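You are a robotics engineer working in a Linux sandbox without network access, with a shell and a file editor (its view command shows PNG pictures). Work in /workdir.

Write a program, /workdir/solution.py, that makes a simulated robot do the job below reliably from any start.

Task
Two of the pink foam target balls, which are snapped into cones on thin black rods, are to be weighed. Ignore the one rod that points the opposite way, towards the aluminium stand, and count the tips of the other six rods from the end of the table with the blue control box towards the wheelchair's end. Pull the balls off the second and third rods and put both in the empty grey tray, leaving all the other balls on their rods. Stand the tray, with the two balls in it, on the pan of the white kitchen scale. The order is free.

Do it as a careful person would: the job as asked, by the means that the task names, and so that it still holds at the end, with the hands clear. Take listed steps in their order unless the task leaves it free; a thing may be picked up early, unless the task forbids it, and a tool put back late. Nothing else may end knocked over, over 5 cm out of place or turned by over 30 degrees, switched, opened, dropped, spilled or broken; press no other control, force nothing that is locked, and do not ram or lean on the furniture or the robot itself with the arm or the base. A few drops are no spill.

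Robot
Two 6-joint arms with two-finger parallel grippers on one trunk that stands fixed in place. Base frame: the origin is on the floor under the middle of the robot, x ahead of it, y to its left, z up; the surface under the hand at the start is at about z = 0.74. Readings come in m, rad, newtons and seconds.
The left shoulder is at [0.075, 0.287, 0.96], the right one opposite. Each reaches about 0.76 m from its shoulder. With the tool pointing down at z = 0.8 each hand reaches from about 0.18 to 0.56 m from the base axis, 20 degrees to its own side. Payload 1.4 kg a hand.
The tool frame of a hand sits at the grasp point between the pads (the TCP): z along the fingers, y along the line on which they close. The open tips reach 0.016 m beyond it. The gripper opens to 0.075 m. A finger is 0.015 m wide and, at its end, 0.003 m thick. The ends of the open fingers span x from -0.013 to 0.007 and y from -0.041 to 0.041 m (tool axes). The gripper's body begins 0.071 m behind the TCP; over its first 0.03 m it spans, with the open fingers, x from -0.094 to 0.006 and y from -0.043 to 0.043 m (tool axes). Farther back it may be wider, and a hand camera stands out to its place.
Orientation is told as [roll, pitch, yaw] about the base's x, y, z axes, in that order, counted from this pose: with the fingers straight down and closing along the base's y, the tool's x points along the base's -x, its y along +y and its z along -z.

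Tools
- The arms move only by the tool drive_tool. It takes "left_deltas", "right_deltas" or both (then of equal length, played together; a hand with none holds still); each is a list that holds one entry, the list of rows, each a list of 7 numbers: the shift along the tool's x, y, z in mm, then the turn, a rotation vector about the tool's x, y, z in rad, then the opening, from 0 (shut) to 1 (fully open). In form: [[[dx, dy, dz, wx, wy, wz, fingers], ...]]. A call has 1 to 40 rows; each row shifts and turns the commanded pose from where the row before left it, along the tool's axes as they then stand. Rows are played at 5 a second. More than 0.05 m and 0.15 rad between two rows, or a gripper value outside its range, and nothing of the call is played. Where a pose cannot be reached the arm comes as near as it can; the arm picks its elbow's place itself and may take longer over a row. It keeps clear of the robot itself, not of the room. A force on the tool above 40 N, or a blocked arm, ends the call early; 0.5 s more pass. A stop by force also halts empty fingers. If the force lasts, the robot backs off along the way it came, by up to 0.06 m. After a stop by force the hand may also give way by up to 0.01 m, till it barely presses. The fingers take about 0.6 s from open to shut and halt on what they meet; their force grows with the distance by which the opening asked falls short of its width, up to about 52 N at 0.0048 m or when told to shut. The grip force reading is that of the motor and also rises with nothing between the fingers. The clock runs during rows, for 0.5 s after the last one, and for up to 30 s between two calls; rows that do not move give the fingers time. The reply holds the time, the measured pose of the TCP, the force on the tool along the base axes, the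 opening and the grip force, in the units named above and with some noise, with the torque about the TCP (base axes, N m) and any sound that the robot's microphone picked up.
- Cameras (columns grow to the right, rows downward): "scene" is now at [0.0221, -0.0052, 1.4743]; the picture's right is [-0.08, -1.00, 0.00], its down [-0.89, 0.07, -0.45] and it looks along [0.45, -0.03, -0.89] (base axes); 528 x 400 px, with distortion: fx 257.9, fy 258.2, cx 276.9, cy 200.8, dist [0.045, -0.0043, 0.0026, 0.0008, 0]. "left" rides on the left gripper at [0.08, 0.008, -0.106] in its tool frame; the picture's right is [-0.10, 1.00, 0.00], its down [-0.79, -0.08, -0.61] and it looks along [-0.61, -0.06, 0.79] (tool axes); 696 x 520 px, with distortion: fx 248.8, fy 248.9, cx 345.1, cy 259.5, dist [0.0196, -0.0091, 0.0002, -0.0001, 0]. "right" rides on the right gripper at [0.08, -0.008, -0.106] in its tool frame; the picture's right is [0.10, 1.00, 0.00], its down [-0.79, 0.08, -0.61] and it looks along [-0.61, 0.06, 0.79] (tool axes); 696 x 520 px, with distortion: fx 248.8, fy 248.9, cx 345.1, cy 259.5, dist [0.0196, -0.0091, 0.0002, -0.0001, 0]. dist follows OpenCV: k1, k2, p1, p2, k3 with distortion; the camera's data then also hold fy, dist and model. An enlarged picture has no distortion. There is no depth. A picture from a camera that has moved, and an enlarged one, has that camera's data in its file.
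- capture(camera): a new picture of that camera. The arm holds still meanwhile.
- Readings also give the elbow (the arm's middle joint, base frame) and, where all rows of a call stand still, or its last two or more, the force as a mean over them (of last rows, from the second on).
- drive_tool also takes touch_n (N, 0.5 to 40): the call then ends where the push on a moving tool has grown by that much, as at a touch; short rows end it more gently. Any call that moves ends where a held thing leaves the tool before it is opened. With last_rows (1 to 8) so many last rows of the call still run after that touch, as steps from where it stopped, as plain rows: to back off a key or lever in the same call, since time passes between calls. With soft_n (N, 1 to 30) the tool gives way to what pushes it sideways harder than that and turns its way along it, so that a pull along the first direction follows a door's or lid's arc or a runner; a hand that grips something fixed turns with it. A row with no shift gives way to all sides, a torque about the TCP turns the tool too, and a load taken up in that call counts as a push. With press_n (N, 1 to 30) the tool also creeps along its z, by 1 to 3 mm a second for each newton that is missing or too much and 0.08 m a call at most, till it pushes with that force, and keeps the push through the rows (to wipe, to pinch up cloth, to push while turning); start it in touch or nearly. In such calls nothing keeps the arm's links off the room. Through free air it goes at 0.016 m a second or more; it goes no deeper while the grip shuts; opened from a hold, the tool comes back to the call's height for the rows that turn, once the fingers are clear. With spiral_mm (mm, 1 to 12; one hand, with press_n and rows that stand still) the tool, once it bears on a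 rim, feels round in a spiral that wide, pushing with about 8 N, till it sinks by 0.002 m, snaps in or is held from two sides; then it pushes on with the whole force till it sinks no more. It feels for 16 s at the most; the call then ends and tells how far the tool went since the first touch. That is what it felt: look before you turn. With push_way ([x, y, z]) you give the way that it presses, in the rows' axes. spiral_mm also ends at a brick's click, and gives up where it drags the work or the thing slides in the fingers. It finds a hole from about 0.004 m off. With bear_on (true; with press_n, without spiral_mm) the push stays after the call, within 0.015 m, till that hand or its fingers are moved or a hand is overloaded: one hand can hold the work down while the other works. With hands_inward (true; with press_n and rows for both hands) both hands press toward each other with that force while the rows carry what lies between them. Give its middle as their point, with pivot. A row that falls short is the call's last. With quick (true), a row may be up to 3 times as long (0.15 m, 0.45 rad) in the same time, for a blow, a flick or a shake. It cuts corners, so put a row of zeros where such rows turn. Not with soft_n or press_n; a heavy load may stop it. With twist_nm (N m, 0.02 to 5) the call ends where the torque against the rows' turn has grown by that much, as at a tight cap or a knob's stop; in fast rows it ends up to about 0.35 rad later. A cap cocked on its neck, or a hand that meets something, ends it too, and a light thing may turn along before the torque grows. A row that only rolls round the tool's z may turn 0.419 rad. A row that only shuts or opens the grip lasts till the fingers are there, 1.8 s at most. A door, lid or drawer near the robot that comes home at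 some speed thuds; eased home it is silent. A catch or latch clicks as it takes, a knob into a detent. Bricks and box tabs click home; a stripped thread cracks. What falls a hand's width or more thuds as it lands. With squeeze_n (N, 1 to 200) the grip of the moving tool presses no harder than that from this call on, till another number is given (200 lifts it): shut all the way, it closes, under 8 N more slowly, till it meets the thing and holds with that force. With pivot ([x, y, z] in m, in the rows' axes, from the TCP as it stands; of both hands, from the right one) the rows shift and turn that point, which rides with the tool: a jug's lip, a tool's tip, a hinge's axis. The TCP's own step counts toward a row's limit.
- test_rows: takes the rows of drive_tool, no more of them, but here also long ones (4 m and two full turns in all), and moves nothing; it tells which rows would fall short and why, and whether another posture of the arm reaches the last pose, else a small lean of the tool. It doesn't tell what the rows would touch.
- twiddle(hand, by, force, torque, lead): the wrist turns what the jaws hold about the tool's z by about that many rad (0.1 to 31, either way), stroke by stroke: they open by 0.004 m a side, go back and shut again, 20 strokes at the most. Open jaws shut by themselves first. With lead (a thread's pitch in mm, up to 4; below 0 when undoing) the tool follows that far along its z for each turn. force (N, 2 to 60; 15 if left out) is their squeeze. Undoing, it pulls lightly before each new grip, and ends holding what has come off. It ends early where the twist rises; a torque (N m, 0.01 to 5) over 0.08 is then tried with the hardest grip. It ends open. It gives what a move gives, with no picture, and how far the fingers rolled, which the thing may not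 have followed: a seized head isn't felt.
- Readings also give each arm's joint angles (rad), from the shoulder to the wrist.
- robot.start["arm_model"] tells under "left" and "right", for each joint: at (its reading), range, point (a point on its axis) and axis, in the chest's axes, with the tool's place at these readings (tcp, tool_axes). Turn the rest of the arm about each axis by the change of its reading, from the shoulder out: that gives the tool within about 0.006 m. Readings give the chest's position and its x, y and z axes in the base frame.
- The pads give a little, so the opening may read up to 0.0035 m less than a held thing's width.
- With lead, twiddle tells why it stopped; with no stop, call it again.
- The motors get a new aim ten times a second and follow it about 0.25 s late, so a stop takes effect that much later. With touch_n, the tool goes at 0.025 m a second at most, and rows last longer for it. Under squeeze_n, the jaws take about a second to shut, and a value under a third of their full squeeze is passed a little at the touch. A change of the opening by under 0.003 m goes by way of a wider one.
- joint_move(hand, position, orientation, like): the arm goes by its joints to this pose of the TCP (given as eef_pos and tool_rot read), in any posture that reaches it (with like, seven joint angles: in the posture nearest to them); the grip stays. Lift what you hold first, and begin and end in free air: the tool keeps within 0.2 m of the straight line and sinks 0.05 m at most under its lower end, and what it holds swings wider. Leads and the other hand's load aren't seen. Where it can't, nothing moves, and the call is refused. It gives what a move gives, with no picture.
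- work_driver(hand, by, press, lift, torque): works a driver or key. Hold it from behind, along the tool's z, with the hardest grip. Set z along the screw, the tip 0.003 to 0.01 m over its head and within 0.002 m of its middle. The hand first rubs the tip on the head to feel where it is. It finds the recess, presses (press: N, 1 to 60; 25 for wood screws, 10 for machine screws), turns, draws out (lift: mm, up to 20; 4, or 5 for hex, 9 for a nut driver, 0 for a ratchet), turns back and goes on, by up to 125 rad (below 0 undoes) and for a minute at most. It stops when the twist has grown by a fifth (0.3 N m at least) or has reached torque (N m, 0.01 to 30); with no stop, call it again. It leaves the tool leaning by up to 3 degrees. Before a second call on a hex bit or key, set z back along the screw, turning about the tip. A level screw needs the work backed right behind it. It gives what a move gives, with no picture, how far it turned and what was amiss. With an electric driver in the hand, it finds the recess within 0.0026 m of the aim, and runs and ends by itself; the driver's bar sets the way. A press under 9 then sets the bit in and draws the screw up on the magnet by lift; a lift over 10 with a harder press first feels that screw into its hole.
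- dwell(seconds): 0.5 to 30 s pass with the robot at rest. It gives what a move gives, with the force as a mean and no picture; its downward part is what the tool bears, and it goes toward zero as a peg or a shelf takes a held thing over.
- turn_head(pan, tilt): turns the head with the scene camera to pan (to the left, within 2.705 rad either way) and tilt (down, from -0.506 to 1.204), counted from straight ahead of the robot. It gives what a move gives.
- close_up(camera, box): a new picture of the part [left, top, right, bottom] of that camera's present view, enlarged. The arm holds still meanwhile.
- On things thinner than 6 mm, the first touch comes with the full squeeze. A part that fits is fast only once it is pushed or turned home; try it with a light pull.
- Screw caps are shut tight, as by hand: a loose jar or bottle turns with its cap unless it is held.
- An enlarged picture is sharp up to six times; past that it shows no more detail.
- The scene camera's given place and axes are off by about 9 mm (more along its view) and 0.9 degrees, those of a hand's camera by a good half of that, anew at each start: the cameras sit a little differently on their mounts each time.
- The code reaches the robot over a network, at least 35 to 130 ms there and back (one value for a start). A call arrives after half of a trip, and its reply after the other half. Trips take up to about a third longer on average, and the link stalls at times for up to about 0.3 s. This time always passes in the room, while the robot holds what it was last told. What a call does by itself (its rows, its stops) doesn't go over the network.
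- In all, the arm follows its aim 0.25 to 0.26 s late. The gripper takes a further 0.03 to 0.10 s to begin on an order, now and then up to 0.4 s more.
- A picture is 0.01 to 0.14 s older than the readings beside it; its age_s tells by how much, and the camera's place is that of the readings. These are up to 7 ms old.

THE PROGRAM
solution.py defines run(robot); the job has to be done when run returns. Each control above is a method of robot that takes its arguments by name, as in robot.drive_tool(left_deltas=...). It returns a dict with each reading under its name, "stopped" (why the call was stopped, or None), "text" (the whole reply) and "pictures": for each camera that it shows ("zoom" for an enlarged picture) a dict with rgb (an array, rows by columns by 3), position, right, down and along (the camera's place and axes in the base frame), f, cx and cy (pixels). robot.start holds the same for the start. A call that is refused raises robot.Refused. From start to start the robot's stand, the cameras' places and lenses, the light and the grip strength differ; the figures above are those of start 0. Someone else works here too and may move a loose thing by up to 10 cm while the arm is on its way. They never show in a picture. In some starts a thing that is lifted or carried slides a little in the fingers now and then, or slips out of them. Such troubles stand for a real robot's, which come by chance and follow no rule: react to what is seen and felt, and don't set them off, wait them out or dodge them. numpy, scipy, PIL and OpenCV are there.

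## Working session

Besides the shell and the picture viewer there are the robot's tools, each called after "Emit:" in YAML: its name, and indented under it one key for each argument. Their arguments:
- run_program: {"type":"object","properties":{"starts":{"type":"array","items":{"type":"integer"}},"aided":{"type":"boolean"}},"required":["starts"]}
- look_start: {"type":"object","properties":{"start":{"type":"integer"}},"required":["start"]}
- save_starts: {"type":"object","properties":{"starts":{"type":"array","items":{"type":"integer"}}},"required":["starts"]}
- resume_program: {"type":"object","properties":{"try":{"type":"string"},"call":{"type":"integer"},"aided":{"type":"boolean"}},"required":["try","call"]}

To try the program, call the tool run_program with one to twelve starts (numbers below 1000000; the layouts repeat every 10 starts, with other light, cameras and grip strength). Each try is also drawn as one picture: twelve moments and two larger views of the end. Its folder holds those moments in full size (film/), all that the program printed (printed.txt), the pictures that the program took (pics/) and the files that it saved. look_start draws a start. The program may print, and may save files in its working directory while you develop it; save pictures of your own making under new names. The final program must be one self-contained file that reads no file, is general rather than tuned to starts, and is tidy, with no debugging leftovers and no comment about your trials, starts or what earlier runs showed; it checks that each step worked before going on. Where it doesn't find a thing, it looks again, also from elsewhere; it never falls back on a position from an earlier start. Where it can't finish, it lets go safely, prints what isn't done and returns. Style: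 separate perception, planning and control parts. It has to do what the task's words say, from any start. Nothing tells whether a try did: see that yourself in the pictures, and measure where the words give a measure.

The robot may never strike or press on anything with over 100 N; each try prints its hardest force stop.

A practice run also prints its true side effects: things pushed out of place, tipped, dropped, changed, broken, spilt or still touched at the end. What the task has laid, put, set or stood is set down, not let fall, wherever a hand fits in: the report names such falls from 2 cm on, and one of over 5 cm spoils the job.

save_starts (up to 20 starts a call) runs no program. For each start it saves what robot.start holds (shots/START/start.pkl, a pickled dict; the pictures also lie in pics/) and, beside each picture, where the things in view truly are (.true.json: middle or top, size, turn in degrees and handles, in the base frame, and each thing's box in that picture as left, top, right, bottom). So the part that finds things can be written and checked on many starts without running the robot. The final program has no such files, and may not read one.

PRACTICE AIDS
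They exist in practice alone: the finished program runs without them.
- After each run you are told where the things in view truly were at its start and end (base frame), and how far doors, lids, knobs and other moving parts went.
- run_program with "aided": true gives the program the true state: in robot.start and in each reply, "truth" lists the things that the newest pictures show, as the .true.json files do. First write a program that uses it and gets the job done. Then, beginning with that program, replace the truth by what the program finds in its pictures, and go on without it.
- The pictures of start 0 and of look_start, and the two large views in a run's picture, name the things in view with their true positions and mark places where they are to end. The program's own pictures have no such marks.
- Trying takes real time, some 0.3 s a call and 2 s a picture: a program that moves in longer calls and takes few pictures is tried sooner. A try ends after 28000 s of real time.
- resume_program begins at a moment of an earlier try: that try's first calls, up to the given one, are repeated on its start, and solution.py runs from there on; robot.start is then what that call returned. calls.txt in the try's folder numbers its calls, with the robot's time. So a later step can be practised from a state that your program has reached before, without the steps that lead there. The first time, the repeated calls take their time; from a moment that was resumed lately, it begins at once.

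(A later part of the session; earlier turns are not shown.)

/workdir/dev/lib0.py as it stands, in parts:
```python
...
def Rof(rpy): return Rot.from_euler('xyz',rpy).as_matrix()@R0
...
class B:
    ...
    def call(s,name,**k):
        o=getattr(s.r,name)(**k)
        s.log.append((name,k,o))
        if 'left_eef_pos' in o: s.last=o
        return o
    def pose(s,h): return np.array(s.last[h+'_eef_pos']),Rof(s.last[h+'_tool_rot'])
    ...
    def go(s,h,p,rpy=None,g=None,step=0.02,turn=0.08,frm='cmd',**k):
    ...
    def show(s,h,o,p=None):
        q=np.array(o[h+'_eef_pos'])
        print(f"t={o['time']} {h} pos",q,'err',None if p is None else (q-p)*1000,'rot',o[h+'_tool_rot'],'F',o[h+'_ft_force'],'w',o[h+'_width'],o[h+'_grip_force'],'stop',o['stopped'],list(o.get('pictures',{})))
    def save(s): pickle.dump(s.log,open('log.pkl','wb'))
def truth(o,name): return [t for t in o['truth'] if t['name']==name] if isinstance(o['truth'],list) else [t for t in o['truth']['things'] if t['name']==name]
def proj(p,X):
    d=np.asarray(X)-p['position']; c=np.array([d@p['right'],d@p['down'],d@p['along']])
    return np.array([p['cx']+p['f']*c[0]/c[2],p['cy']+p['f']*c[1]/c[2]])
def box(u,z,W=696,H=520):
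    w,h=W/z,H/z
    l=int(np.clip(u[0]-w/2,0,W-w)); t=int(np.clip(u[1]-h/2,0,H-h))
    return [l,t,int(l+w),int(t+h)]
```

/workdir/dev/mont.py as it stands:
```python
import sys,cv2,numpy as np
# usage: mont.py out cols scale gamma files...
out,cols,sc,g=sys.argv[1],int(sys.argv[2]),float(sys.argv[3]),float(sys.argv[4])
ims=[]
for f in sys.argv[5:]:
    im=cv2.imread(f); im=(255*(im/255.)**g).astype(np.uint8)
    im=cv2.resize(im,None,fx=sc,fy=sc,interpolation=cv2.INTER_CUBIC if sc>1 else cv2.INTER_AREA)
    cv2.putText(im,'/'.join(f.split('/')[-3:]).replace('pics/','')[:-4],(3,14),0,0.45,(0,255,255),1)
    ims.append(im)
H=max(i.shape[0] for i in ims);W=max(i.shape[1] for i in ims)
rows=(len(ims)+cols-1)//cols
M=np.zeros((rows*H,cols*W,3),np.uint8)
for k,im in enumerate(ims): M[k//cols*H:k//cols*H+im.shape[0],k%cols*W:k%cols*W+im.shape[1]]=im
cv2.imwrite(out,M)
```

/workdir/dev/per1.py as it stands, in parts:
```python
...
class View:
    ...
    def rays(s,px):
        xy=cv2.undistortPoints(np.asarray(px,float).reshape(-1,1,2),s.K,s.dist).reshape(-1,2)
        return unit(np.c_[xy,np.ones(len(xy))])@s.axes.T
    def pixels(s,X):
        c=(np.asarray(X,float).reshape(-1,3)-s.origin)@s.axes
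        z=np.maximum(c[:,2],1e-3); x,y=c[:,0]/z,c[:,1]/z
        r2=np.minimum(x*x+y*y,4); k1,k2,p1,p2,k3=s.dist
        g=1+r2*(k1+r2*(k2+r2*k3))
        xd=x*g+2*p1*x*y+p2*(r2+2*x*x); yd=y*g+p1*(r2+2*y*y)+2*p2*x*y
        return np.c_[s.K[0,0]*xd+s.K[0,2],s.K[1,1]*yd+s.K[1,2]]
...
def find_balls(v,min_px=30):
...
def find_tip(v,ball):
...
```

```bash
cd /workdir && sed -i 's/^        print(f"t={o/        say(f"t={o/' dev/lib0.py && cat >> dev/lib0.py <<'EOF'
def say(*a):
    with open('say.txt','a') as f: print(*a,file=f)
EOF
cat dev/lib0.py dev/per1.py > solution.py && cat >> solution.py <<'EOF'
def settle(b,h,p,tol=0.0012,n=5):
    for i in range(n):
        e=p-b.pose(h)[0]
        if np.linalg.norm(e)<tol: break
        b.go(h,b.cmd[h][0]+e)
def tr(b,h):
    o=b.call('capture',camera=h)
    say('   truth',[(t['name'],t.get('centre'),t.get('yaw'),t.get('tilt'),t.get('now')) for t in o['truth'] if t['name'] in('foam ball','ball tray','second target rod','fifth target rod') and (t['name']!='foam ball' or t['centre'][1]>-0.25 and t['centre'][0]<0.65)] if isinstance(o['truth'],list) else o['truth'])
    return o
def run(robot):
    b=B(robot)
    tray=np.array(truth(robot.start,'ball tray')[0]['centre'])
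    off=tray-[0.3,-0.13,0.757]
    b.go('left',[0.25,0.42,1.0],[0,0,0],step=0.035)
    b.go('right',[0.25,-0.42,1.0],[0,0,0],step=0.035)
    b.call('turn_head',pan=0,tilt=0.95)
    for h,ball,yaw,park,rad,drop,dyaw in (('left',off+[0.526,0.049,0.772],0.058,[0.25,0.42,1.0],0.03,[0.0,0.02],-0.6),('right',off+[0.558,-0.142,0.773],0.25,[0.25,-0.42,1.0],0.031,[0,-0.055],0.25)):
        rpy=[0,-0.55,yaw]; R=Rof(rpy); sg=1 if h=='left' else -1
        cam=np.array([0.08,0.008*sg,-0.106])
        b.go(h,ball-R@[-0.03,0,0.15],rpy,step=0.035)
        A=np.zeros((3,3));bb=np.zeros(3)
        for s in(-1,1):
            tip=np.array([0.007,s*0.039,0.016]); d=(tip-cam)/np.linalg.norm(tip-cam)
            b.go(h,ball-R@(tip+d*0.075),rpy)
            o=b.call('capture',camera=h); p=o['pictures'][h]
            t,Rm=b.pose(h)
            o=b.call('close_up',camera=h,box=box(proj(p,t+Rm@tip),4))
            v=View(o['pictures']['zoom']); bs=max(find_balls(v),key=lambda b:b['area']); r=Rm.T@v.rays(find_tip(v,bs))[0]
            P=np.eye(3)-np.outer(r,r); A+=P; bb+=P@tip
        cam=np.linalg.solve(A,bb); say('cam',cam)
        def see(guess):
            o=tr(b,h); v=View(o['pictures'][h]); t,Rm=b.pose(h)
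            c=[t+Rm@cam+q['n']*rad/np.sin(q['a']) for q in find_balls(v)]
            c=min(c,key=lambda x:np.linalg.norm(x-guess)); say('  ball',c,'in tool',Rm.T@(c-t)*1000); return c
        c=ball
        for dz in(0.06,0.03,0.0):
            p=c-R@[-0.003,0,dz]; b.go(h,p+(b.cmd[h][0]-b.pose(h)[0])*(dz<0.05),rpy,step=0.01); settle(b,h,p); c=see(c)
        p=c-R@[-0.003,0,0]; settle(b,h,p); c=see(c)
        b.grip[h]=0
        o=b.call('drive_tool',**{h+'_deltas':[[[0,0,0,0,0,0,0]]*3]},squeeze_n=25); b.show(h,o); see(c)
        b.call('capture',camera='scene')
        u=-np.array([np.cos(yaw),np.sin(yaw),0])
        for i in range(10):
            o=b.go(h,b.cmd[h][0]+u*0.006,step=0.003); say([l for l in o['text'].split('\n') if 'sound' in l or 'stop' in l or 'click' in l],set(o)-set(robot.start))
            if i%3==2: see(c)
        see(c)
        p=b.cmd[h][0].copy(); p[2]=0.822
        b.go(h,p); see(p)
        q=np.array([tray[0]+drop[0],tray[1]+drop[1],0.822])
        b.go(h,q,[0,-0.2,dyaw]); settle(b,h,q,0.003); see(q); b.call('capture',camera='scene')
        for z in(0.79,0.78,0.775,0.77,0.765,0.76):
            q[2]=z; b.go(h,q,step=0.005); see(q)
        b.go(h,q,g=1); see(q)
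        q[2]=0.86; b.go(h,q); tr(b,h)
        b.go(h,park,[0,0,0],step=0.035)
    b.call('capture',camera='scene')
    h='left'
    q=tray+[0,0.11,0.07]; b.go(h,q,[0,0,0],step=0.035); settle(b,h,q); tr(b,h)
    q[2]=0.765; b.go(h,q,g=0.4,step=0.01); settle(b,h,q,0.002); tr(b,h)
    b.grip[h]=0
    o=b.call('drive_tool',**{h+'_deltas':[[[0,0,0,0,0,0,0]]*3]},squeeze_n=200); b.show(h,o); tr(b,h)
    for dz in(0.015,0.015,0.02):
        b.go(h,b.cmd[h][0]+[0,0,dz],step=0.005); tr(b,h)
    b.call('capture',camera='scene')
    b.go(h,b.cmd[h][0]+[0,0.3,0],step=0.01); tr(b,h); b.call('capture',camera='scene')
    for dz in(0.015,0.007,0.007,0.007,0.007):
        b.go(h,b.cmd[h][0]-[0,0,dz],step=0.005); tr(b,h)
    b.go(h,b.cmd[h][0],g=0.4); tr(b,h)
    b.go(h,b.cmd[h][0]+[0,0,0.1]); tr(b,h)
    b.go(h,[0.25,0.42,1.0]); tr(b,'scene')
    b.save()
EOF
```

```text
(no output)
```

Emit:
run_program:
  starts: [1]
  aided: true

```text
start 1: the program ran to its end; ended at 146 s after 172 calls; force stops 0; side effects: none; picture: runs/005_start1/film.png
truly, at the start (base frame, m): fifth target rod middle [0.667, -0.127, 0.774], turned to 0.0 degrees (shut 0.0, open 8.0); second target rod middle [0.652, 0.054, 0.774], turned to 0.0 degrees (shut 0.0, open 8.0); ball tray middle [0.35, -0.13, 0.757], turned 0.0 degrees; kitchen scale pan top [0.348, 0.17, 0.758], turned -90.0 degrees; kitchen scale tare button middle [0.244, 0.115, 0.759], slid to -0.0 (shut 0.0, open 0.002); kitchen scale middle [0.33, 0.17, 0.749], turned -90.0 degrees; foam ball middle [0.57, -0.427, 0.783], turned -57.0 degrees; foam ball middle [0.576, 0.049, 0.772], turned -87.0 degrees; foam ball middle [0.565, -0.338, 0.77], turned -53.0 degrees; sixth target rod middle [0.647, -0.377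, 0.783], turned to 0.0 degrees (shut 0.0, open 8.0)
truly, at the end (base frame, m): fifth target rod middle [0.667, -0.127, 0.774], turned to 0.0 degrees (shut 0.0, open 8.0); second target rod middle [0.652, 0.054, 0.774], turned to -0.0 degrees (shut 0.0, open 8.0); ball tray middle [0.355, 0.167, 0.775], turned 2.0 degrees; kitchen scale pan top [0.348, 0.17, 0.758], turned -90.0 degrees; foam ball middle [0.349, 0.189, 0.793], turned -124.0 degrees; kitchen scale middle [0.33, 0.17, 0.749], turned -90.0 degrees; foam ball middle [0.367, 0.117, 0.794], turned -76.0 degrees; foam ball middle [0.57, -0.427, 0.783], turned -57.0 degrees; kitchen scale tare button middle [0.244, 0.115, 0.759], slid to -0.0 (shut 0.0, open 0.002); foam ball middle [0.565, -0.338, 0.77], turned -53.0 degrees; tumbler middle [0.545, 0.58, 0.786], turned -90.0 degrees
truly, parts that move: fifth target rod turns from 0 (shut) to 8 (open) degrees: 0 at the start, -0.1 to 0 on the way, 0 at the end; second target rod turns from 0 (shut) to 8 (open) degrees: 0 at the start, -0.3 to 0 on the way, -0 at the end; kitchen scale tare button slides from 0 (shut) to 2 (open) mm: -0 at the start, -0 to -0 on the way, -0 at the end; sixth target rod turns from 0 (shut) to 8 (open) degrees: 0 at the start, 0 to 0 on the way, 0 at the end; first target rod turns from 0 (shut) to 8 (open) degrees: -0 at the start, -0 to -0 on the way, -0 at the end; fourth target rod turns from 0 (shut) to 8 (open) degrees: 0 at the start, 0 to 0 on the way, 0 at the end; fifth servo bracket turns from -1 (shut) to 90 (open) degrees: -1.4 at the start, -1.9 to -0.5 on the way, -1.5 at the end; second servo bracket turns from -1 (shut) to 90 (open) degrees: -1.2 at the start, -1.7 to -1 on the way, -1 at the end
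```

```bash
cd /workdir && sed -e "s/'//g; s/, None//g; s/foam ball/B/g; s/second target rod/r2/; s/fifth target rod/r3/; s/ball tray/T/; s/stop None \[\]//" runs/005_start1/say.txt | sed -E 's/\(r[23], \[[^]]*\], [-0-9.]*\),? ?//g; s/err \[[^]]*\] //' | awk 'NR>8 && NR<=110' | cut -c1-170
```

```text
t=15.0 left pos [0.5428 0.046  0.8248] rot [0.016, -0.539, 0.056] F [-0.7, 1.2, -2.2] w 0.0751 0.0 
t=15.8 left pos [0.5431 0.0463 0.8247] rot [0.014, -0.539, 0.056] F [3.0, -2.1, -1.4] w 0.0751 0.0 
t=16.6 left pos [0.5434 0.0462 0.8233] rot [0.012, -0.543, 0.057] F [4.3, -4.0, 0.1] w 0.0751 0.1 
t=17.3 left pos [0.542  0.0478 0.8198] rot [0.014, -0.539, 0.056] F [4.4, -3.7, 0.3] w 0.0751 0.1 
   truth [(T, [0.35, -0.13, 0.757], 0.0, 0), (B, [0.576, 0.049, 0.772], -87.0, 91), (B, [0.608, -0.142, 0.773], -75.0, 91)]
  ball [0.577  0.057  0.7642] in tool [-1.8692  6.2683 65.9803]
t=18.8 left pos [0.5562 0.0561 0.7953] rot [0.009, -0.546, 0.059] F [-8.0, 4.3, 0.5] w 0.0751 0.1 
t=19.6 left pos [0.5592 0.0554 0.7891] rot [0.009, -0.548, 0.059] F [-7.0, 4.0, 0.2] w 0.0751 0.0 
   truth [(T, [0.35, -0.13, 0.757], 0.0, 0), (B, [0.576, 0.049, 0.772], -87.0, 91), (B, [0.608, -0.142, 0.773], -75.0, 91)]
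  ball [0.5789 0.0556 0.7638] in tool [-3.5728 -1.2885 31.8215]
t=21.2 left pos [0.5767 0.0546 0.7628] rot [0.009, -0.548, 0.059] F [-12.0, 6.4, 1.9] w 0.0751 0.1 
   truth [(T, [0.35, -0.13, 0.757], 0.0, 0), (B, [0.576, 0.049, 0.772], -87.0, 91), (B, [0.608, -0.142, 0.773], -75.0, 91)]
  ball [0.5805 0.0539 0.7643] in tool [-3.9293 -0.9016  0.6685]
t=22.2 left pos [0.5798 0.0542 0.7634] rot [0.004, -0.554, 0.061] F [-11.5, 5.5, 1.7] w 0.0751 0.1 
t=23.0 left pos [0.581  0.053  0.7643] rot [0.0, -0.559, 0.063] F [-0.1, -0.8, 0.4] w 0.0751 0.1 
t=23.8 left pos [0.5755 0.0545 0.7574] rot [0.007, -0.55, 0.058] F [7.3, -3.6, -0.3] w 0.0751 0.0 
t=24.6 left pos [0.5753 0.0556 0.7577] rot [0.012, -0.543, 0.058] F [-3.4, 1.8, -1.7] w 0.0751 0.0 
t=25.3 left pos [0.5796 0.054  0.7653] rot [0.005, -0.55, 0.061] F [-3.8, 2.3, -0.5] w 0.0751 0.1 
   truth [(T, [0.35, -0.13, 0.757], 0.0, 0), (B, [0.576, 0.049, 0.772], -87.0, 91), (B, [0.608, -0.142, 0.773], -75.0, 91)]
  ball [0.5806 0.0545 0.765 ] in tool [-0.718   0.3994  0.7617]
t=27.4 left pos [0.5796 0.0534 0.7662] err None rot [0.003, -0.546, 0.058] F [-11.7, 7.2, 0.9] w 0.0464 6.0 
   truth [(T, [0.35, -0.13, 0.757], 0.0, 0), (B, [0.576, 0.048, 0.772], -86.0, 91), (B, [0.608, -0.142, 0.773], -75.0, 91)]
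  ball [0.5723 0.0447 0.7679] in tool [ 5.7191 -8.2609 -5.5423]
t=28.6 left pos [0.5785 0.0521 0.7632] rot [-0.007, -0.558, 0.061] F [9.7, -5.2, 0.8] w 0.0347 11.8 
[] {"left joints allow a turn about the tools z of"}
t=29.6 left pos [0.5775 0.0512 0.7642] rot [-0.014, -0.573, 0.064] F [2.5, 0.2, -0.6] w 0.0284 20.9 
[] {"left joints allow a turn about the tools z of"}
t=30.6 left pos [0.5707 0.053  0.7644] rot [-0.003, -0.564, 0.059] F [8.2, -3.6, -0.6] w 0.0284 21.0 
[] {"left joints allow a turn about the tools z of", heard}
   truth [(T, [0.35, -0.13, 0.757], 0.0, 0), (B, [0.567, 0.05, 0.769], -87.0, 89), (B, [0.608, -0.142, 0.773], -75.0, 91)]
  ball [0.5328 0.0311 0.7796] in tool [ 24.9376 -19.6864 -33.7182]
t=31.6 left pos [0.5538 0.0545 0.7588] rot [0.015, -0.529, 0.047] F [6.4, -3.1, -0.1] w 0.0284 21.1 
[] {"left joints allow a turn about the tools z of"}
t=32.6 left pos [0.5478 0.0541 0.7593] rot [0.012, -0.529, 0.047] F [6.3, -3.1, -0.1] w 0.0284 21.1 
[] {"left joints allow a turn about the tools z of"}
t=33.6 left pos [0.5425 0.0526 0.7598] rot [0.01, -0.527, 0.049] F [7.1, -4.5, 1.0] w 0.0284 20.8 
[] {"left joints allow a turn about the tools z of"}
   truth [(T, [0.35, -0.13, 0.757], 0.0, 0), (B, [0.54, 0.049, 0.764], -87.0, 87), (B, [0.608, -0.142, 0.773], -75.0, 91)]
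  ball [0.5111 0.0319 0.7738] in tool [ 20.9254 -18.8657 -28.5487]
t=34.7 left pos [0.5354 0.0522 0.759 ] rot [0.008, -0.525, 0.049] F [2.8, -1.0, 0.7] w 0.0284 21.2 
[] {"left joints allow a turn about the tools z of"}
t=35.6 left pos [0.5297 0.0519 0.7602] rot [0.008, -0.525, 0.047] F [6.1, -2.8, 0.0] w 0.0284 21.3 
[] {"left joints allow a turn about the tools z of"}
t=36.6 left pos [0.5237 0.0519 0.759 ] rot [0.008, -0.525, 0.047] F [4.7, -3.0, 1.4] w 0.0284 21.1 
[] {"left joints allow a turn about the tools z of"}
   truth [(T, [0.35, -0.13, 0.757], 0.0, 0), (B, [0.521, 0.048, 0.764], -87.0, 87), (B, [0.608, -0.142, 0.773], -75.0, 91)]
  ball [ 0.49   -0.0493  0.7765] in tool [ 24.4325 -99.1837 -35.1935]
t=37.7 left pos [0.518  0.051  0.7598] rot [0.008, -0.527, 0.049] F [7.9, -4.7, -0.5] w 0.0284 20.9 
[] {"left joints allow a turn about the tools z of"}
   truth [(T, [0.35, -0.13, 0.757], 0.0, 0), (B, [0.516, 0.047, 0.765], -87.0, 87), (B, [0.608, -0.142, 0.773], -75.0, 91)]
  ball [0.4866 0.0304 0.7738] in tool [ 20.8918 -18.8469 -28.5399]
t=39.0 left pos [0.5157 0.0518 0.8104] rot [0.008, -0.525, 0.049] F [-2.3, 2.7, -1.8] w 0.0284 20.8 
   truth [(T, [0.35, -0.13, 0.757], 0.0, 0), (B, [0.514, 0.047, 0.815], -87.0, 87), (B, [0.608, -0.142, 0.773], -75.0, 91)]
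  ball [ 0.5978 -0.1318  0.7584] in tool [ -37.1342 -188.0162   80.105 ]
t=42.1 left pos [ 0.3495 -0.1095  0.8243] rot [0.002, -0.204, -0.592] F [-5.7, 9.3, -0.8] w 0.0284 20.3 
   truth [(T, [0.35, -0.13, 0.757], 0.0, 0), (B, [0.345, -0.119, 0.824], -125.0, 69), (B, [0.608, -0.142, 0.773], -75.0, 91)]
  ball [ 0.3173 -0.1107  0.8467] in tool [ 20.9596 -18.8584 -27.2838]
t=44.3 left pos [ 0.3514 -0.1115  0.7971] rot [0.0, -0.211, -0.593] F [0.8, -0.6, 1.8] w 0.0284 21.1 
   truth [(T, [0.35, -0.13, 0.757], 0.0, 0), (B, [0.346, -0.121, 0.797], -126.0, 70), (B, [0.608, -0.142, 0.773], -75.0, 91)]
  ball [ 0.3182 -0.1121  0.8205] in tool [ 21.6399 -19.0367 -28.6098]
t=45.6 left pos [ 0.3511 -0.1117  0.7874] rot [0.0, -0.209, -0.593] F [-0.7, 0.9, 1.0] w 0.0284 21.0 
   truth [(T, [0.35, -0.13, 0.757], 0.0, 0), (B, [0.346, -0.121, 0.787], -126.0, 70), (B, [0.608, -0.142, 0.773], -75.0, 91)]
  ball [ 0.3196 -0.113   0.8088] in tool [ 20.4341 -18.7163 -26.2092]
t=46.6 left pos [ 0.3514 -0.1119  0.7827] rot [0.0, -0.213, -0.593] F [-0.1, -0.7, 1.3] w 0.0284 21.4 
   truth [(T, [0.35, -0.13, 0.757], 0.0, 0), (B, [0.347, -0.121, 0.782], -126.0, 70), (B, [0.608, -0.142, 0.773], -75.0, 91)]
  ball [ 0.321  -0.1137  0.8027] in tool [ 19.4332 -18.5066 -24.6733]
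t=47.8 left pos [ 0.3507 -0.111   0.7754] rot [0.002, -0.204, -0.593] F [-3.0, 4.6, 1.0] w 0.0284 21.6 
   truth [(T, [0.35, -0.13, 0.757], 0.0, 0), (B, [0.346, -0.12, 0.775], -126.0, 69), (B, [0.608, -0.142, 0.773], -75.0, 91)]
  ball [ 0.319  -0.1124  0.7972] in tool [ 20.5238 -18.787  -26.5947]
t=48.8 left pos [ 0.3517 -0.1123  0.7712] rot [0.0, -0.211, -0.595] F [0.4, -0.4, 2.0] w 0.0284 21.3 
   truth [(T, [0.35, -0.13, 0.757], 0.0, 0), (B, [0.347, -0.121, 0.771], -126.0, 70), (B, [0.608, -0.142, 0.773], -75.0, 91)]
  ball [ 0.3199 -0.1133  0.7928] in tool [ 20.6512 -18.6282 -26.4658]
t=49.9 left pos [ 0.3513 -0.1116  0.7651] rot [0.0, -0.209, -0.595] F [-3.0, 4.3, 1.0] w 0.0284 20.9 
   truth [(T, [0.35, -0.13, 0.757], 0.0, 0), (B, [0.346, -0.121, 0.765], -126.0, 70), (B, [0.608, -0.142, 0.773], -75.0, 91)]
  ball [ 0.3212 -0.1133  0.7854] in tool [ 19.2279 -18.3214 -24.7864]
t=51.2 left pos [ 0.3511 -0.1116  0.7624] rot [0.0, -0.213, -0.599] F [-0.2, 1.1, 1.6] w 0.0751 0.0 
   truth [(T, [0.35, -0.13, 0.757], 0.0, 0), (B, [0.346, -0.121, 0.774], -126.0, 70)]
  ball [ 0.353  -0.1136  0.7708] in tool [-4.3692 -0.553  -7.6091]
t=53.1 left pos [ 0.3474 -0.1051  0.8463] rot [0.012, -0.176, -0.602] F [-2.8, 5.0, -2.3] w 0.0751 0.1 
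   truth [(T, [0.35, -0.13, 0.757], 0.0, 0), (B, [0.346, -0.121, 0.775], -126.0, 70), (B, [0.608, -0.142, 0.773], -75.0, 91)]
t=56.9 left pos [0.2477 0.419  0.9981] rot [0.0, 0.002, 0.002] F [-2.2, -1.8, -3.9] w 0.0751 0.0 
t=59.7 right pos [ 0.5043 -0.1682  0.8882] rot [0.004, -0.543, 0.255] F [-6.5, -2.9, -0.6] w 0.0751 0.1 
t=61.3 right pos [ 0.5253 -0.1066  0.828 ] rot [0.004, -0.541, 0.255] F [-8.1, -4.1, 0.8] w 0.0751 0.1 
t=63.3 right pos [ 0.5591 -0.2187  0.8234] rot [-0.003, -0.546, 0.246] F [-2.8, 0.5, -0.9] w 0.0751 0.0 
cam [ 0.073  -0.0104 -0.1054]
t=65.7 right pos [ 0.5762 -0.1517  0.8282] rot [0.003, -0.564, 0.253] F [-0.8, -1.0, 0.5] w 0.0751 0.1 
t=66.5 right pos [ 0.5752 -0.149   0.8248] rot [0.003, -0.56, 0.255] F [-1.7, -1.5, 2.1] w 0.0751 0.0 
t=67.3 right pos [ 0.5758 -0.1495  0.8233] rot [0.003, -0.56, 0.253] F [-2.4, -1.5, 1.8] w 0.0751 0.1 
t=68.1 right pos [ 0.5747 -0.1493  0.8219] rot [0.003, -0.56, 0.255] F [4.7, 1.0, 0.6] w 0.0751 0.1 
t=68.8 right pos [ 0.5749 -0.1511  0.8215] rot [0.004, -0.559, 0.252] F [-1.7, 0.0, 1.4] w 0.0751 0.0 
t=69.6 right pos [ 0.5748 -0.1508  0.8216] rot [0.004, -0.559, 0.253] F [-1.0, -0.3, 1.1] w 0.0751 0.0 
   truth [(T, [0.35, -0.13, 0.757], 0.0, 0), (B, [0.608, -0.142, 0.773], -75.0, 91), (B, [0.346, -0.121, 0.775], -126.0, 70)]
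  ball [ 0.6061 -0.1447  0.7637] in tool [ 3.7174 -2.1452 65.9787]
t=71.1 right pos [ 0.5846 -0.1492  0.7857] rot [0.004, -0.546, 0.251] F [-9.9, -2.8, 2.2] w 0.0751 0.0 
t=71.9 right pos [ 0.591  -0.1474  0.7883] rot [0.003, -0.56, 0.249] F [-5.8, -1.4, 1.1] w 0.0751 0.1 
t=72.7 right pos [ 0.5911 -0.1483  0.7883] rot [0.003, -0.56, 0.249] F [1.1, 2.2, 0.0] w 0.0751 0.2 
t=73.4 right pos [ 0.5856 -0.1503  0.7828] rot [0.003, -0.546, 0.25] F [8.3, 3.1, -0.4] w 0.0751 0.2 
t=74.2 right pos [ 0.5861 -0.1505  0.7839] rot [0.003, -0.543, 0.248] F [-1.6, 0.5, -1.8] w 0.0751 0.1 
t=75.0 right pos [ 0.5899 -0.1487  0.7898] rot [0.003, -0.55, 0.248] F [-3.7, 0.3, -0.1] w 0.0751 0.0 
   truth [(T, [0.35, -0.13, 0.757], 0.0, 0), (B, [0.608, -0.142, 0.773], -75.0, 91), (B, [0.346, -0.121, 0.775], -126.0, 70)]
  ball [ 0.6084 -0.1466  0.7648] in tool [-2.687  -2.606  30.9228]
t=76.5 right pos [ 0.6052 -0.1467  0.7701] rot [0.002, -0.552, 0.248] F [-8.1, -2.7, 1.8] w 0.0751 0.1 
```

View /workdir/runs/005_start1/film.png

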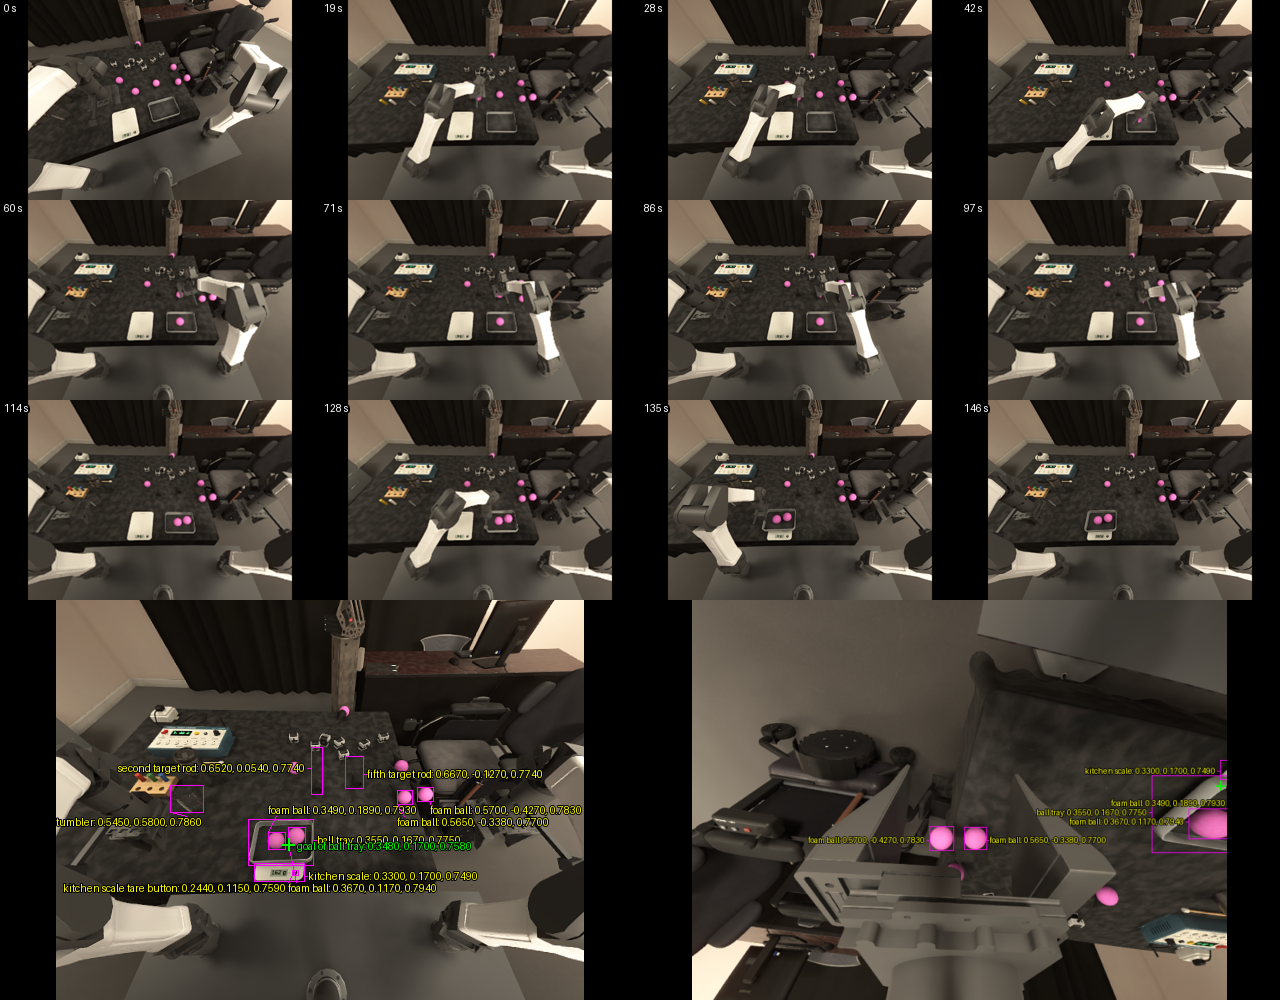

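```bash
cd /workdir && sed -e "s/'//g; s/, None//g; s/foam ball/B/g; s/second target rod/r2/; s/fifth target rod/r3/; s/ball tray/T/; s/stop None \[\]//" runs/005_start1/say.txt | sed -E 's/\(r[23], \[[^]]*\], [-0-9.]*\),? ?//g; s/err \[[^]]*\] //' | tail -36 | cut -c1-150; python3 - <<'EOF'
import pickle
log=pickle.load(open('runs/005_start1/log.pkl','rb'))
for i,(n,k,o) in enumerate(log):
    if 'heard' in o: print(i,n,repr(o['heard']),o['time'])
print([ (i,[l for l in o['text'].split('\n') if ':' not in l]) for i,(n,k,o) in enumerate(log) if n=='drive_tool' and any(':' not in l for l in o['text'].split('\n'))][:5])
EOF
ls runs/005_start1/pics | grep png | tr '\n' ' '
```

```text
t=111.8 right pos [ 0.3465 -0.1851  0.8555] rot [0.003, -0.192, 0.246] F [0.2, -0.4, -1.8] w 0.0751 0.0 
   truth [(T, [0.346, -0.118, 0.757], -1.0, 0), (B, [0.356, -0.175, 0.776], -81.0, 68), (B, [0.342, -0.103, 0.775], -125.0, 75)]
t=114.3 right pos [ 0.2475 -0.4178  0.9994] rot [0.004, -0.005, -0.003] F [-4.3, 2.6, -2.7] w 0.0751 0.2 
t=117.7 left pos [ 0.346  -0.0196  0.8305] rot [-0.012, 0.003, -0.004] F [-7.5, 6.8, 0.1] w 0.0751 0.0 
t=118.5 left pos [ 0.3494 -0.0212  0.8258] rot [-0.011, 0.005, -0.002] F [-7.4, 7.2, 0.2] w 0.0751 0.1 
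t=119.3 left pos [ 0.3499 -0.0207  0.8261] rot [-0.011, 0.005, 0.0] F [-3.8, 3.3, -1.1] w 0.0751 0.0 
   truth [(T, [0.346, -0.118, 0.757], -1.0, 0), (B, [0.342, -0.103, 0.775], -125.0, 75), (B, [0.356, -0.175, 0.776], -81.0, 68)]
t=121.3 left pos [ 0.3485 -0.0208  0.7676] rot [-0.012, -0.004, -0.003] F [3.8, -4.4, 0.2] w 0.0391 0.1 
t=122.1 left pos [ 0.3496 -0.0196  0.766 ] rot [-0.007, -0.006, -0.002] F [-2.7, 4.0, 2.1] w 0.0301 0.1 
   truth [(T, [0.346, -0.124, 0.757], -1.0, 0), (B, [0.342, -0.106, 0.775], -125.0, 79), (B, [0.356, -0.178, 0.776], -81.0, 66)]
t=123.6 left pos [ 0.3477 -0.0168  0.7646] err None rot [0.003, 0.005, -0.004] F [-3.8, 2.6, 1.8] w 0.0025 52.9 
   truth [(T, [0.348, -0.134, 0.76], 1.0, 2), (B, [0.343, -0.113, 0.777], -124.0, 85), (B, [0.36, -0.184, 0.78], -76.0, 73)]
t=125.0 left pos [ 0.3436 -0.0121  0.7672] rot [0.026, 0.023, -0.003] F [-1.8, 0.9, -2.7] w 0.0025 52.7 
   truth [(T, [0.344, -0.128, 0.759], 1.0, 1), (B, [0.339, -0.108, 0.777], -124.0, 83), (B, [0.356, -0.179, 0.778], -76.0, 73)]
t=126.5 left pos [ 0.3433 -0.0106  0.7779] rot [0.035, 0.029, -0.002] F [4.8, -4.2, -4.0] w 0.0025 52.9 
   truth [(T, [0.343, -0.127, 0.769], 1.0, 1), (B, [0.338, -0.107, 0.786], -124.0, 82), (B, [0.356, -0.179, 0.786], -76.0, 73)]
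t=128.2 left pos [ 0.3431 -0.0107  0.7975] rot [0.037, 0.031, -0.004] F [-0.2, -0.3, -4.0] w 0.0025 52.7 
   truth [(T, [0.344, -0.127, 0.788], 1.0, 2), (B, [0.339, -0.107, 0.806], -124.0, 82), (B, [0.356, -0.179, 0.806], -76.0, 73)]
t=134.9 left pos [0.3478 0.283  0.8067] rot [0.017, 0.012, 0.0] F [2.7, -0.5, -3.7] w 0.0025 52.8 
   truth [(T, [0.353, 0.173, 0.798], 2.0, 1), (B, [0.347, 0.193, 0.816], -124.0, 84), (B, [0.365, 0.121, 0.816], -75.0, 75)]
t=136.4 left pos [0.3511 0.2842 0.7969] rot [0.015, -0.007, 0.0] F [0.2, 0.0, 1.0] w 0.0025 52.9 
   truth [(T, [0.356, 0.174, 0.789], 2.0, 2), (B, [0.35, 0.194, 0.807], -124.0, 85), (B, [0.368, 0.123, 0.807], -75.0, 76)]
t=137.5 left pos [0.3508 0.2835 0.7901] rot [0.015, -0.007, -0.002] F [-0.3, 0.5, -0.3] w 0.0025 52.7 
   truth [(T, [0.356, 0.174, 0.782], 2.0, 2), (B, [0.35, 0.194, 0.8], -124.0, 85), (B, [0.367, 0.123, 0.8], -75.0, 76)]
t=138.5 left pos [0.351  0.2828 0.7847] rot [0.01, -0.005, -0.002] F [-0.9, -1.1, 2.2] w 0.0025 53.2 
   truth [(T, [0.356, 0.173, 0.778], 1.0, 2), (B, [0.35, 0.193, 0.796], -124.0, 85), (B, [0.367, 0.122, 0.797], -75.0, 76)]
t=139.6 left pos [0.3506 0.2827 0.7831] rot [0.009, -0.002, 0.0] F [-1.6, -0.3, 5.3] w 0.0025 52.5 
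   truth [(T, [0.355, 0.173, 0.777], 1.0, 1), (B, [0.349, 0.193, 0.795], -124.0, 85), (B, [0.367, 0.121, 0.796], -75.0, 75)]
t=140.7 left pos [0.3503 0.2824 0.7813] rot [0.009, 0.002, -0.002] F [-0.5, 0.6, 9.3] w 0.0025 53.2 
   truth [(T, [0.355, 0.173, 0.776], 1.0, 0), (B, [0.349, 0.193, 0.793], -124.0, 84), (B, [0.367, 0.121, 0.794], -76.0, 74)]
t=141.7 left pos [0.3512 0.2828 0.7786] rot [0.009, 0.002, -0.002] F [0.0, -0.3, 8.0] w 0.0293 0.0 
   truth [(T, [0.355, 0.167, 0.776], 2.0, 0), (B, [0.349, 0.189, 0.793], -124.0, 87), (B, [0.367, 0.117, 0.794], -76.0, 73)]
t=143.4 left pos [0.3472 0.2829 0.8633] rot [0.011, 0.014, -0.002] F [-0.3, 0.6, -1.5] w 0.0295 0.1 
   truth [(T, [0.355, 0.167, 0.775], 2.0, 0), (B, [0.349, 0.189, 0.793], -124.0, 87), (B, [0.367, 0.117, 0.794], -76.0, 73)]
t=146.2 left pos [0.2466 0.4224 0.9958] rot [0.003, 0.017, 0.002] F [-1.0, -1.5, -3.1] w 0.0295 0.1 
   truth [(T, [0.355, 0.167, 0.775], 2.0, 0), (B, [0.349, 0.189, 0.793], -124.0, 87), (B, [0.367, 0.117, 0.794], -76.0, 73)]
34 drive_tool 'pop' 30.6
105 drive_tool 'pop' 90.7
[]
000_left.png 000_right.png 000_scene.png 007_left.png 008_zoom.png 010_left.png 011_zoom.png 019_left.png 023_left.png 025_left.png 032_left.png 034_left.png 035_scene.png 039_left.png 044_left.png 048_left.png 050_left.png 053_left.png 055_left.png 056_scene.png 058_left.png 060_left.png 062_left.png 065_left.png 067_left.png 069_left.png 071_left.png 074_left.png 079_right.png 080_zoom.png 082_right.png 083_zoom.png 091_right.png 099_right.png 103_right.png 109_right.png 112_right.png 113_scene.png 117_right.png 122_right.png 126_right.png 129_right.png 131_right.png 133_right.png 134_scene.png 136_right.png 138_right.png 140_right.png 143_right.png 145_right.png 147_right.png 149_right.png 151_right.png 154_scene.png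 158_left.png 162_left.png 164_left.png 166_left.png 168_left.png 171_left.png 172_scene.png 174_left.png 175_scene.png 177_left.png 179_left.png 181_left.png 183_left.png 185_left.png 187_left.png 190_left.png 192_scene.png 
```

```bash
cd /workdir && P=runs/005_start1/pics; python3 dev/mont.py view/a.png 4 0.56 0.6 $P/{032_left,039_left,048_left,055_left,071_left,074_left,133_right,151_right,158_left,162_left,171_left,174_left,185_left,190_left,172_scene,175_scene}.png; grep -n "truth" runs/005_start1/say.txt | sed -E "s/.*('ball tray', [^)]*).*/\1/" | uniq -c | head
```

```text
     36 'ball tray', [0.35, -0.13, 0.757], 0.0, 0, None
      1 'ball tray', [0.347, -0.116, 0.757], 0.0, 0, None
      2 'ball tray', [0.346, -0.118, 0.757], -1.0, 0, None
      1 'ball tray', [0.346, -0.124, 0.757], -1.0, 0, None
      1 'ball tray', [0.348, -0.134, 0.76], 1.0, 2, None
      1 'ball tray', [0.344, -0.128, 0.759], 1.0, 1, None
      1 'ball tray', [0.343, -0.127, 0.769], 1.0, 1, None
      1 'ball tray', [0.344, -0.127, 0.788], 1.0, 2, None
      1 'ball tray', [0.353, 0.173, 0.798], 2.0, 1, None
      1 'ball tray', [0.356, 0.174, 0.789], 2.0, 2, None
```

View /workdir/view/a.png

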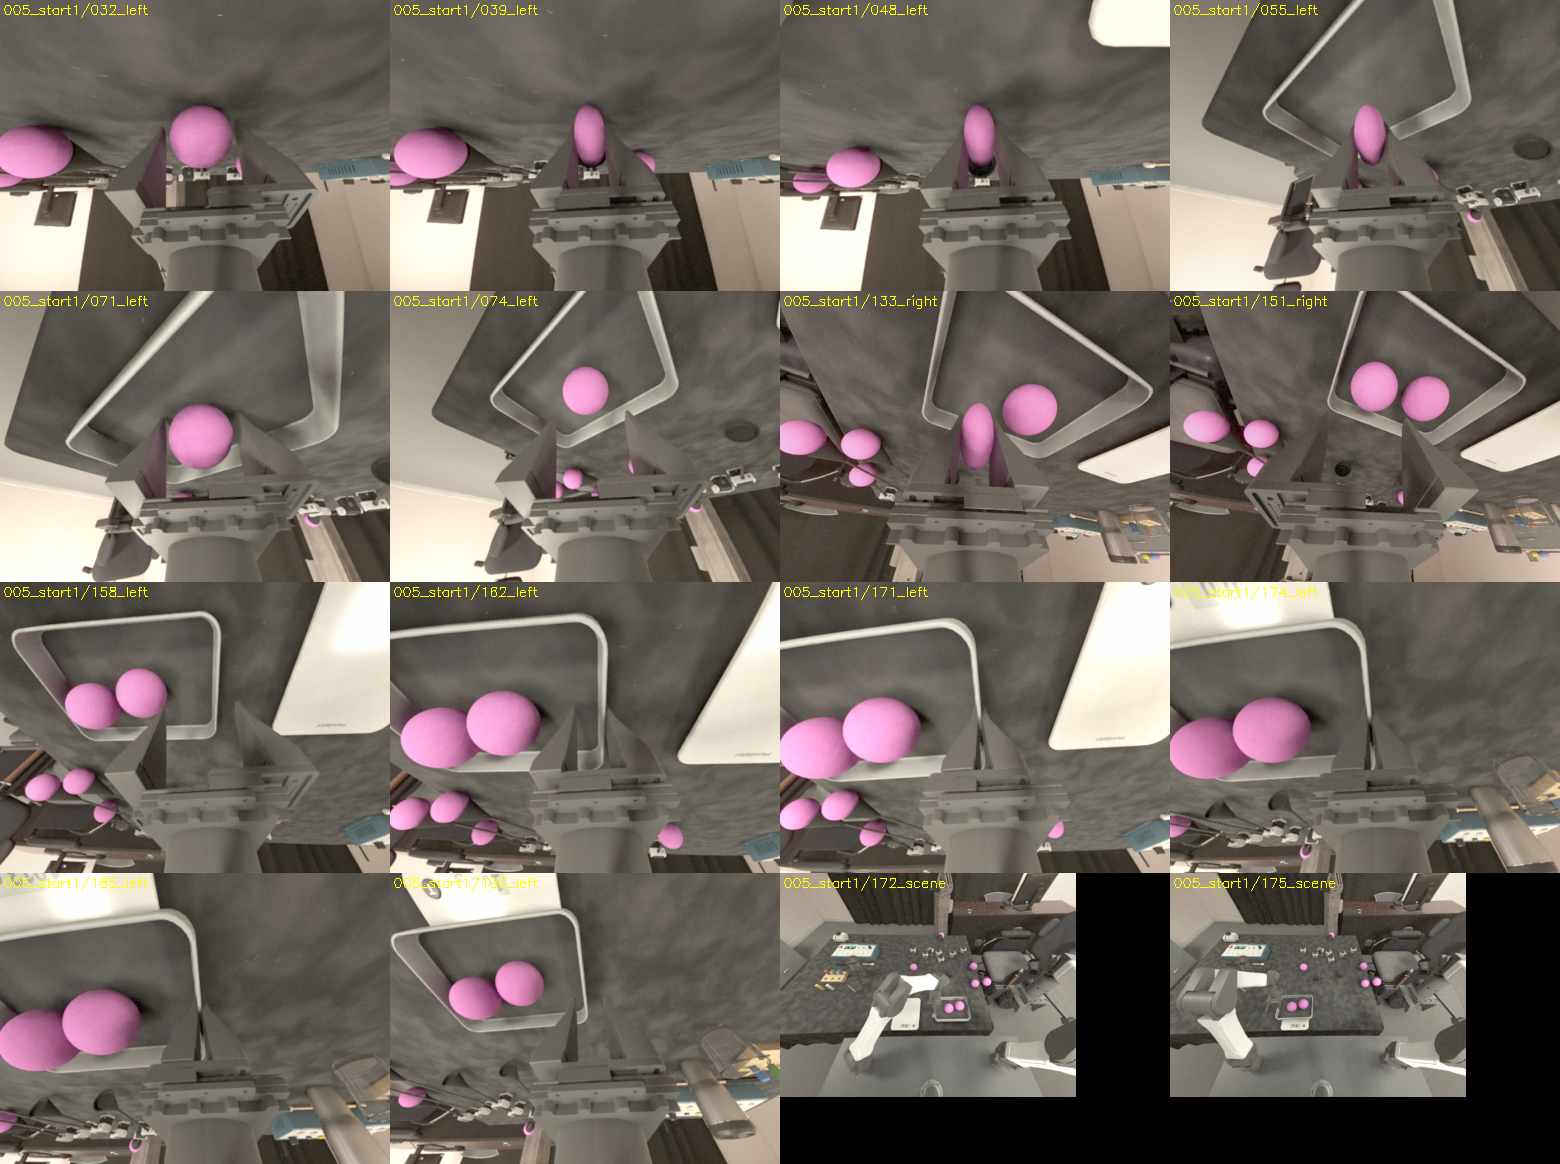

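```bash
cd /workdir && cat > dev/an2.py <<'EOF'
import sys,pickle; sys.path.insert(0,'dev')
from per1 import *
def ortho(v,z,x0,x1,y0,y1,res):
    xs=np.arange(x1,x0,-res); ys=np.arange(y1,y0,-res)
    X,Y=np.meshgrid(xs,ys,indexing='ij')
    P=v.pixels(np.c_[X.ravel(),Y.ravel(),np.full(X.size,z)]).astype(np.float32).reshape(*X.shape,2)
    return cv2.remap(v.rgb,P[...,0],P[...,1],cv2.INTER_LINEAR)
OFF={0:[0,0,0],1:[.05,0,0],2:[0,.05,0],3:[0,0,0]}
A=[];Bb=[]
for s in [1,2,3,11]:
    log=pickle.load(open(f'runs/004_start{s}/log.pkl','rb')); o=OFF[s%10]
    z=[View(o_['pictures']['zoom']) for n,k,o_ in log if n=='close_up' and k['camera']=='scene']
    A.append(ortho(z[0],0.773,0.48+o[0],0.92+o[0],-0.3+o[1],0.22+o[1],0.00133))
    Bb.append(ortho(z[1],0.758,0.14+o[0],0.44+o[0],-0.3+o[1],0.3+o[1],0.00077))
    print(z[0].rgb.shape,np.percentile(z[1].rgb.mean(2),[10,50,90,99]))
im=np.vstack([np.hstack(A)[:,:1556],np.hstack(Bb[:2])[:,:1556],np.hstack(Bb[2:])[:,:1556]])
cv2.imwrite('view/a.png',(255*(im[...,::-1]/255.)**0.6).astype(np.uint8))
EOF
python3 dev/an2.py
```

```text
(399, 528, 3) [ 32.66666667  58.33333333 107.66666667 250.66666667]
(399, 528, 3) [ 44.33333333  68.33333333 119.         255.        ]
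(399, 528, 3) [ 41.  61. 109. 253.]
(399, 528, 3) [ 29.33333333  55.66666667 145.         242.66666667]
```

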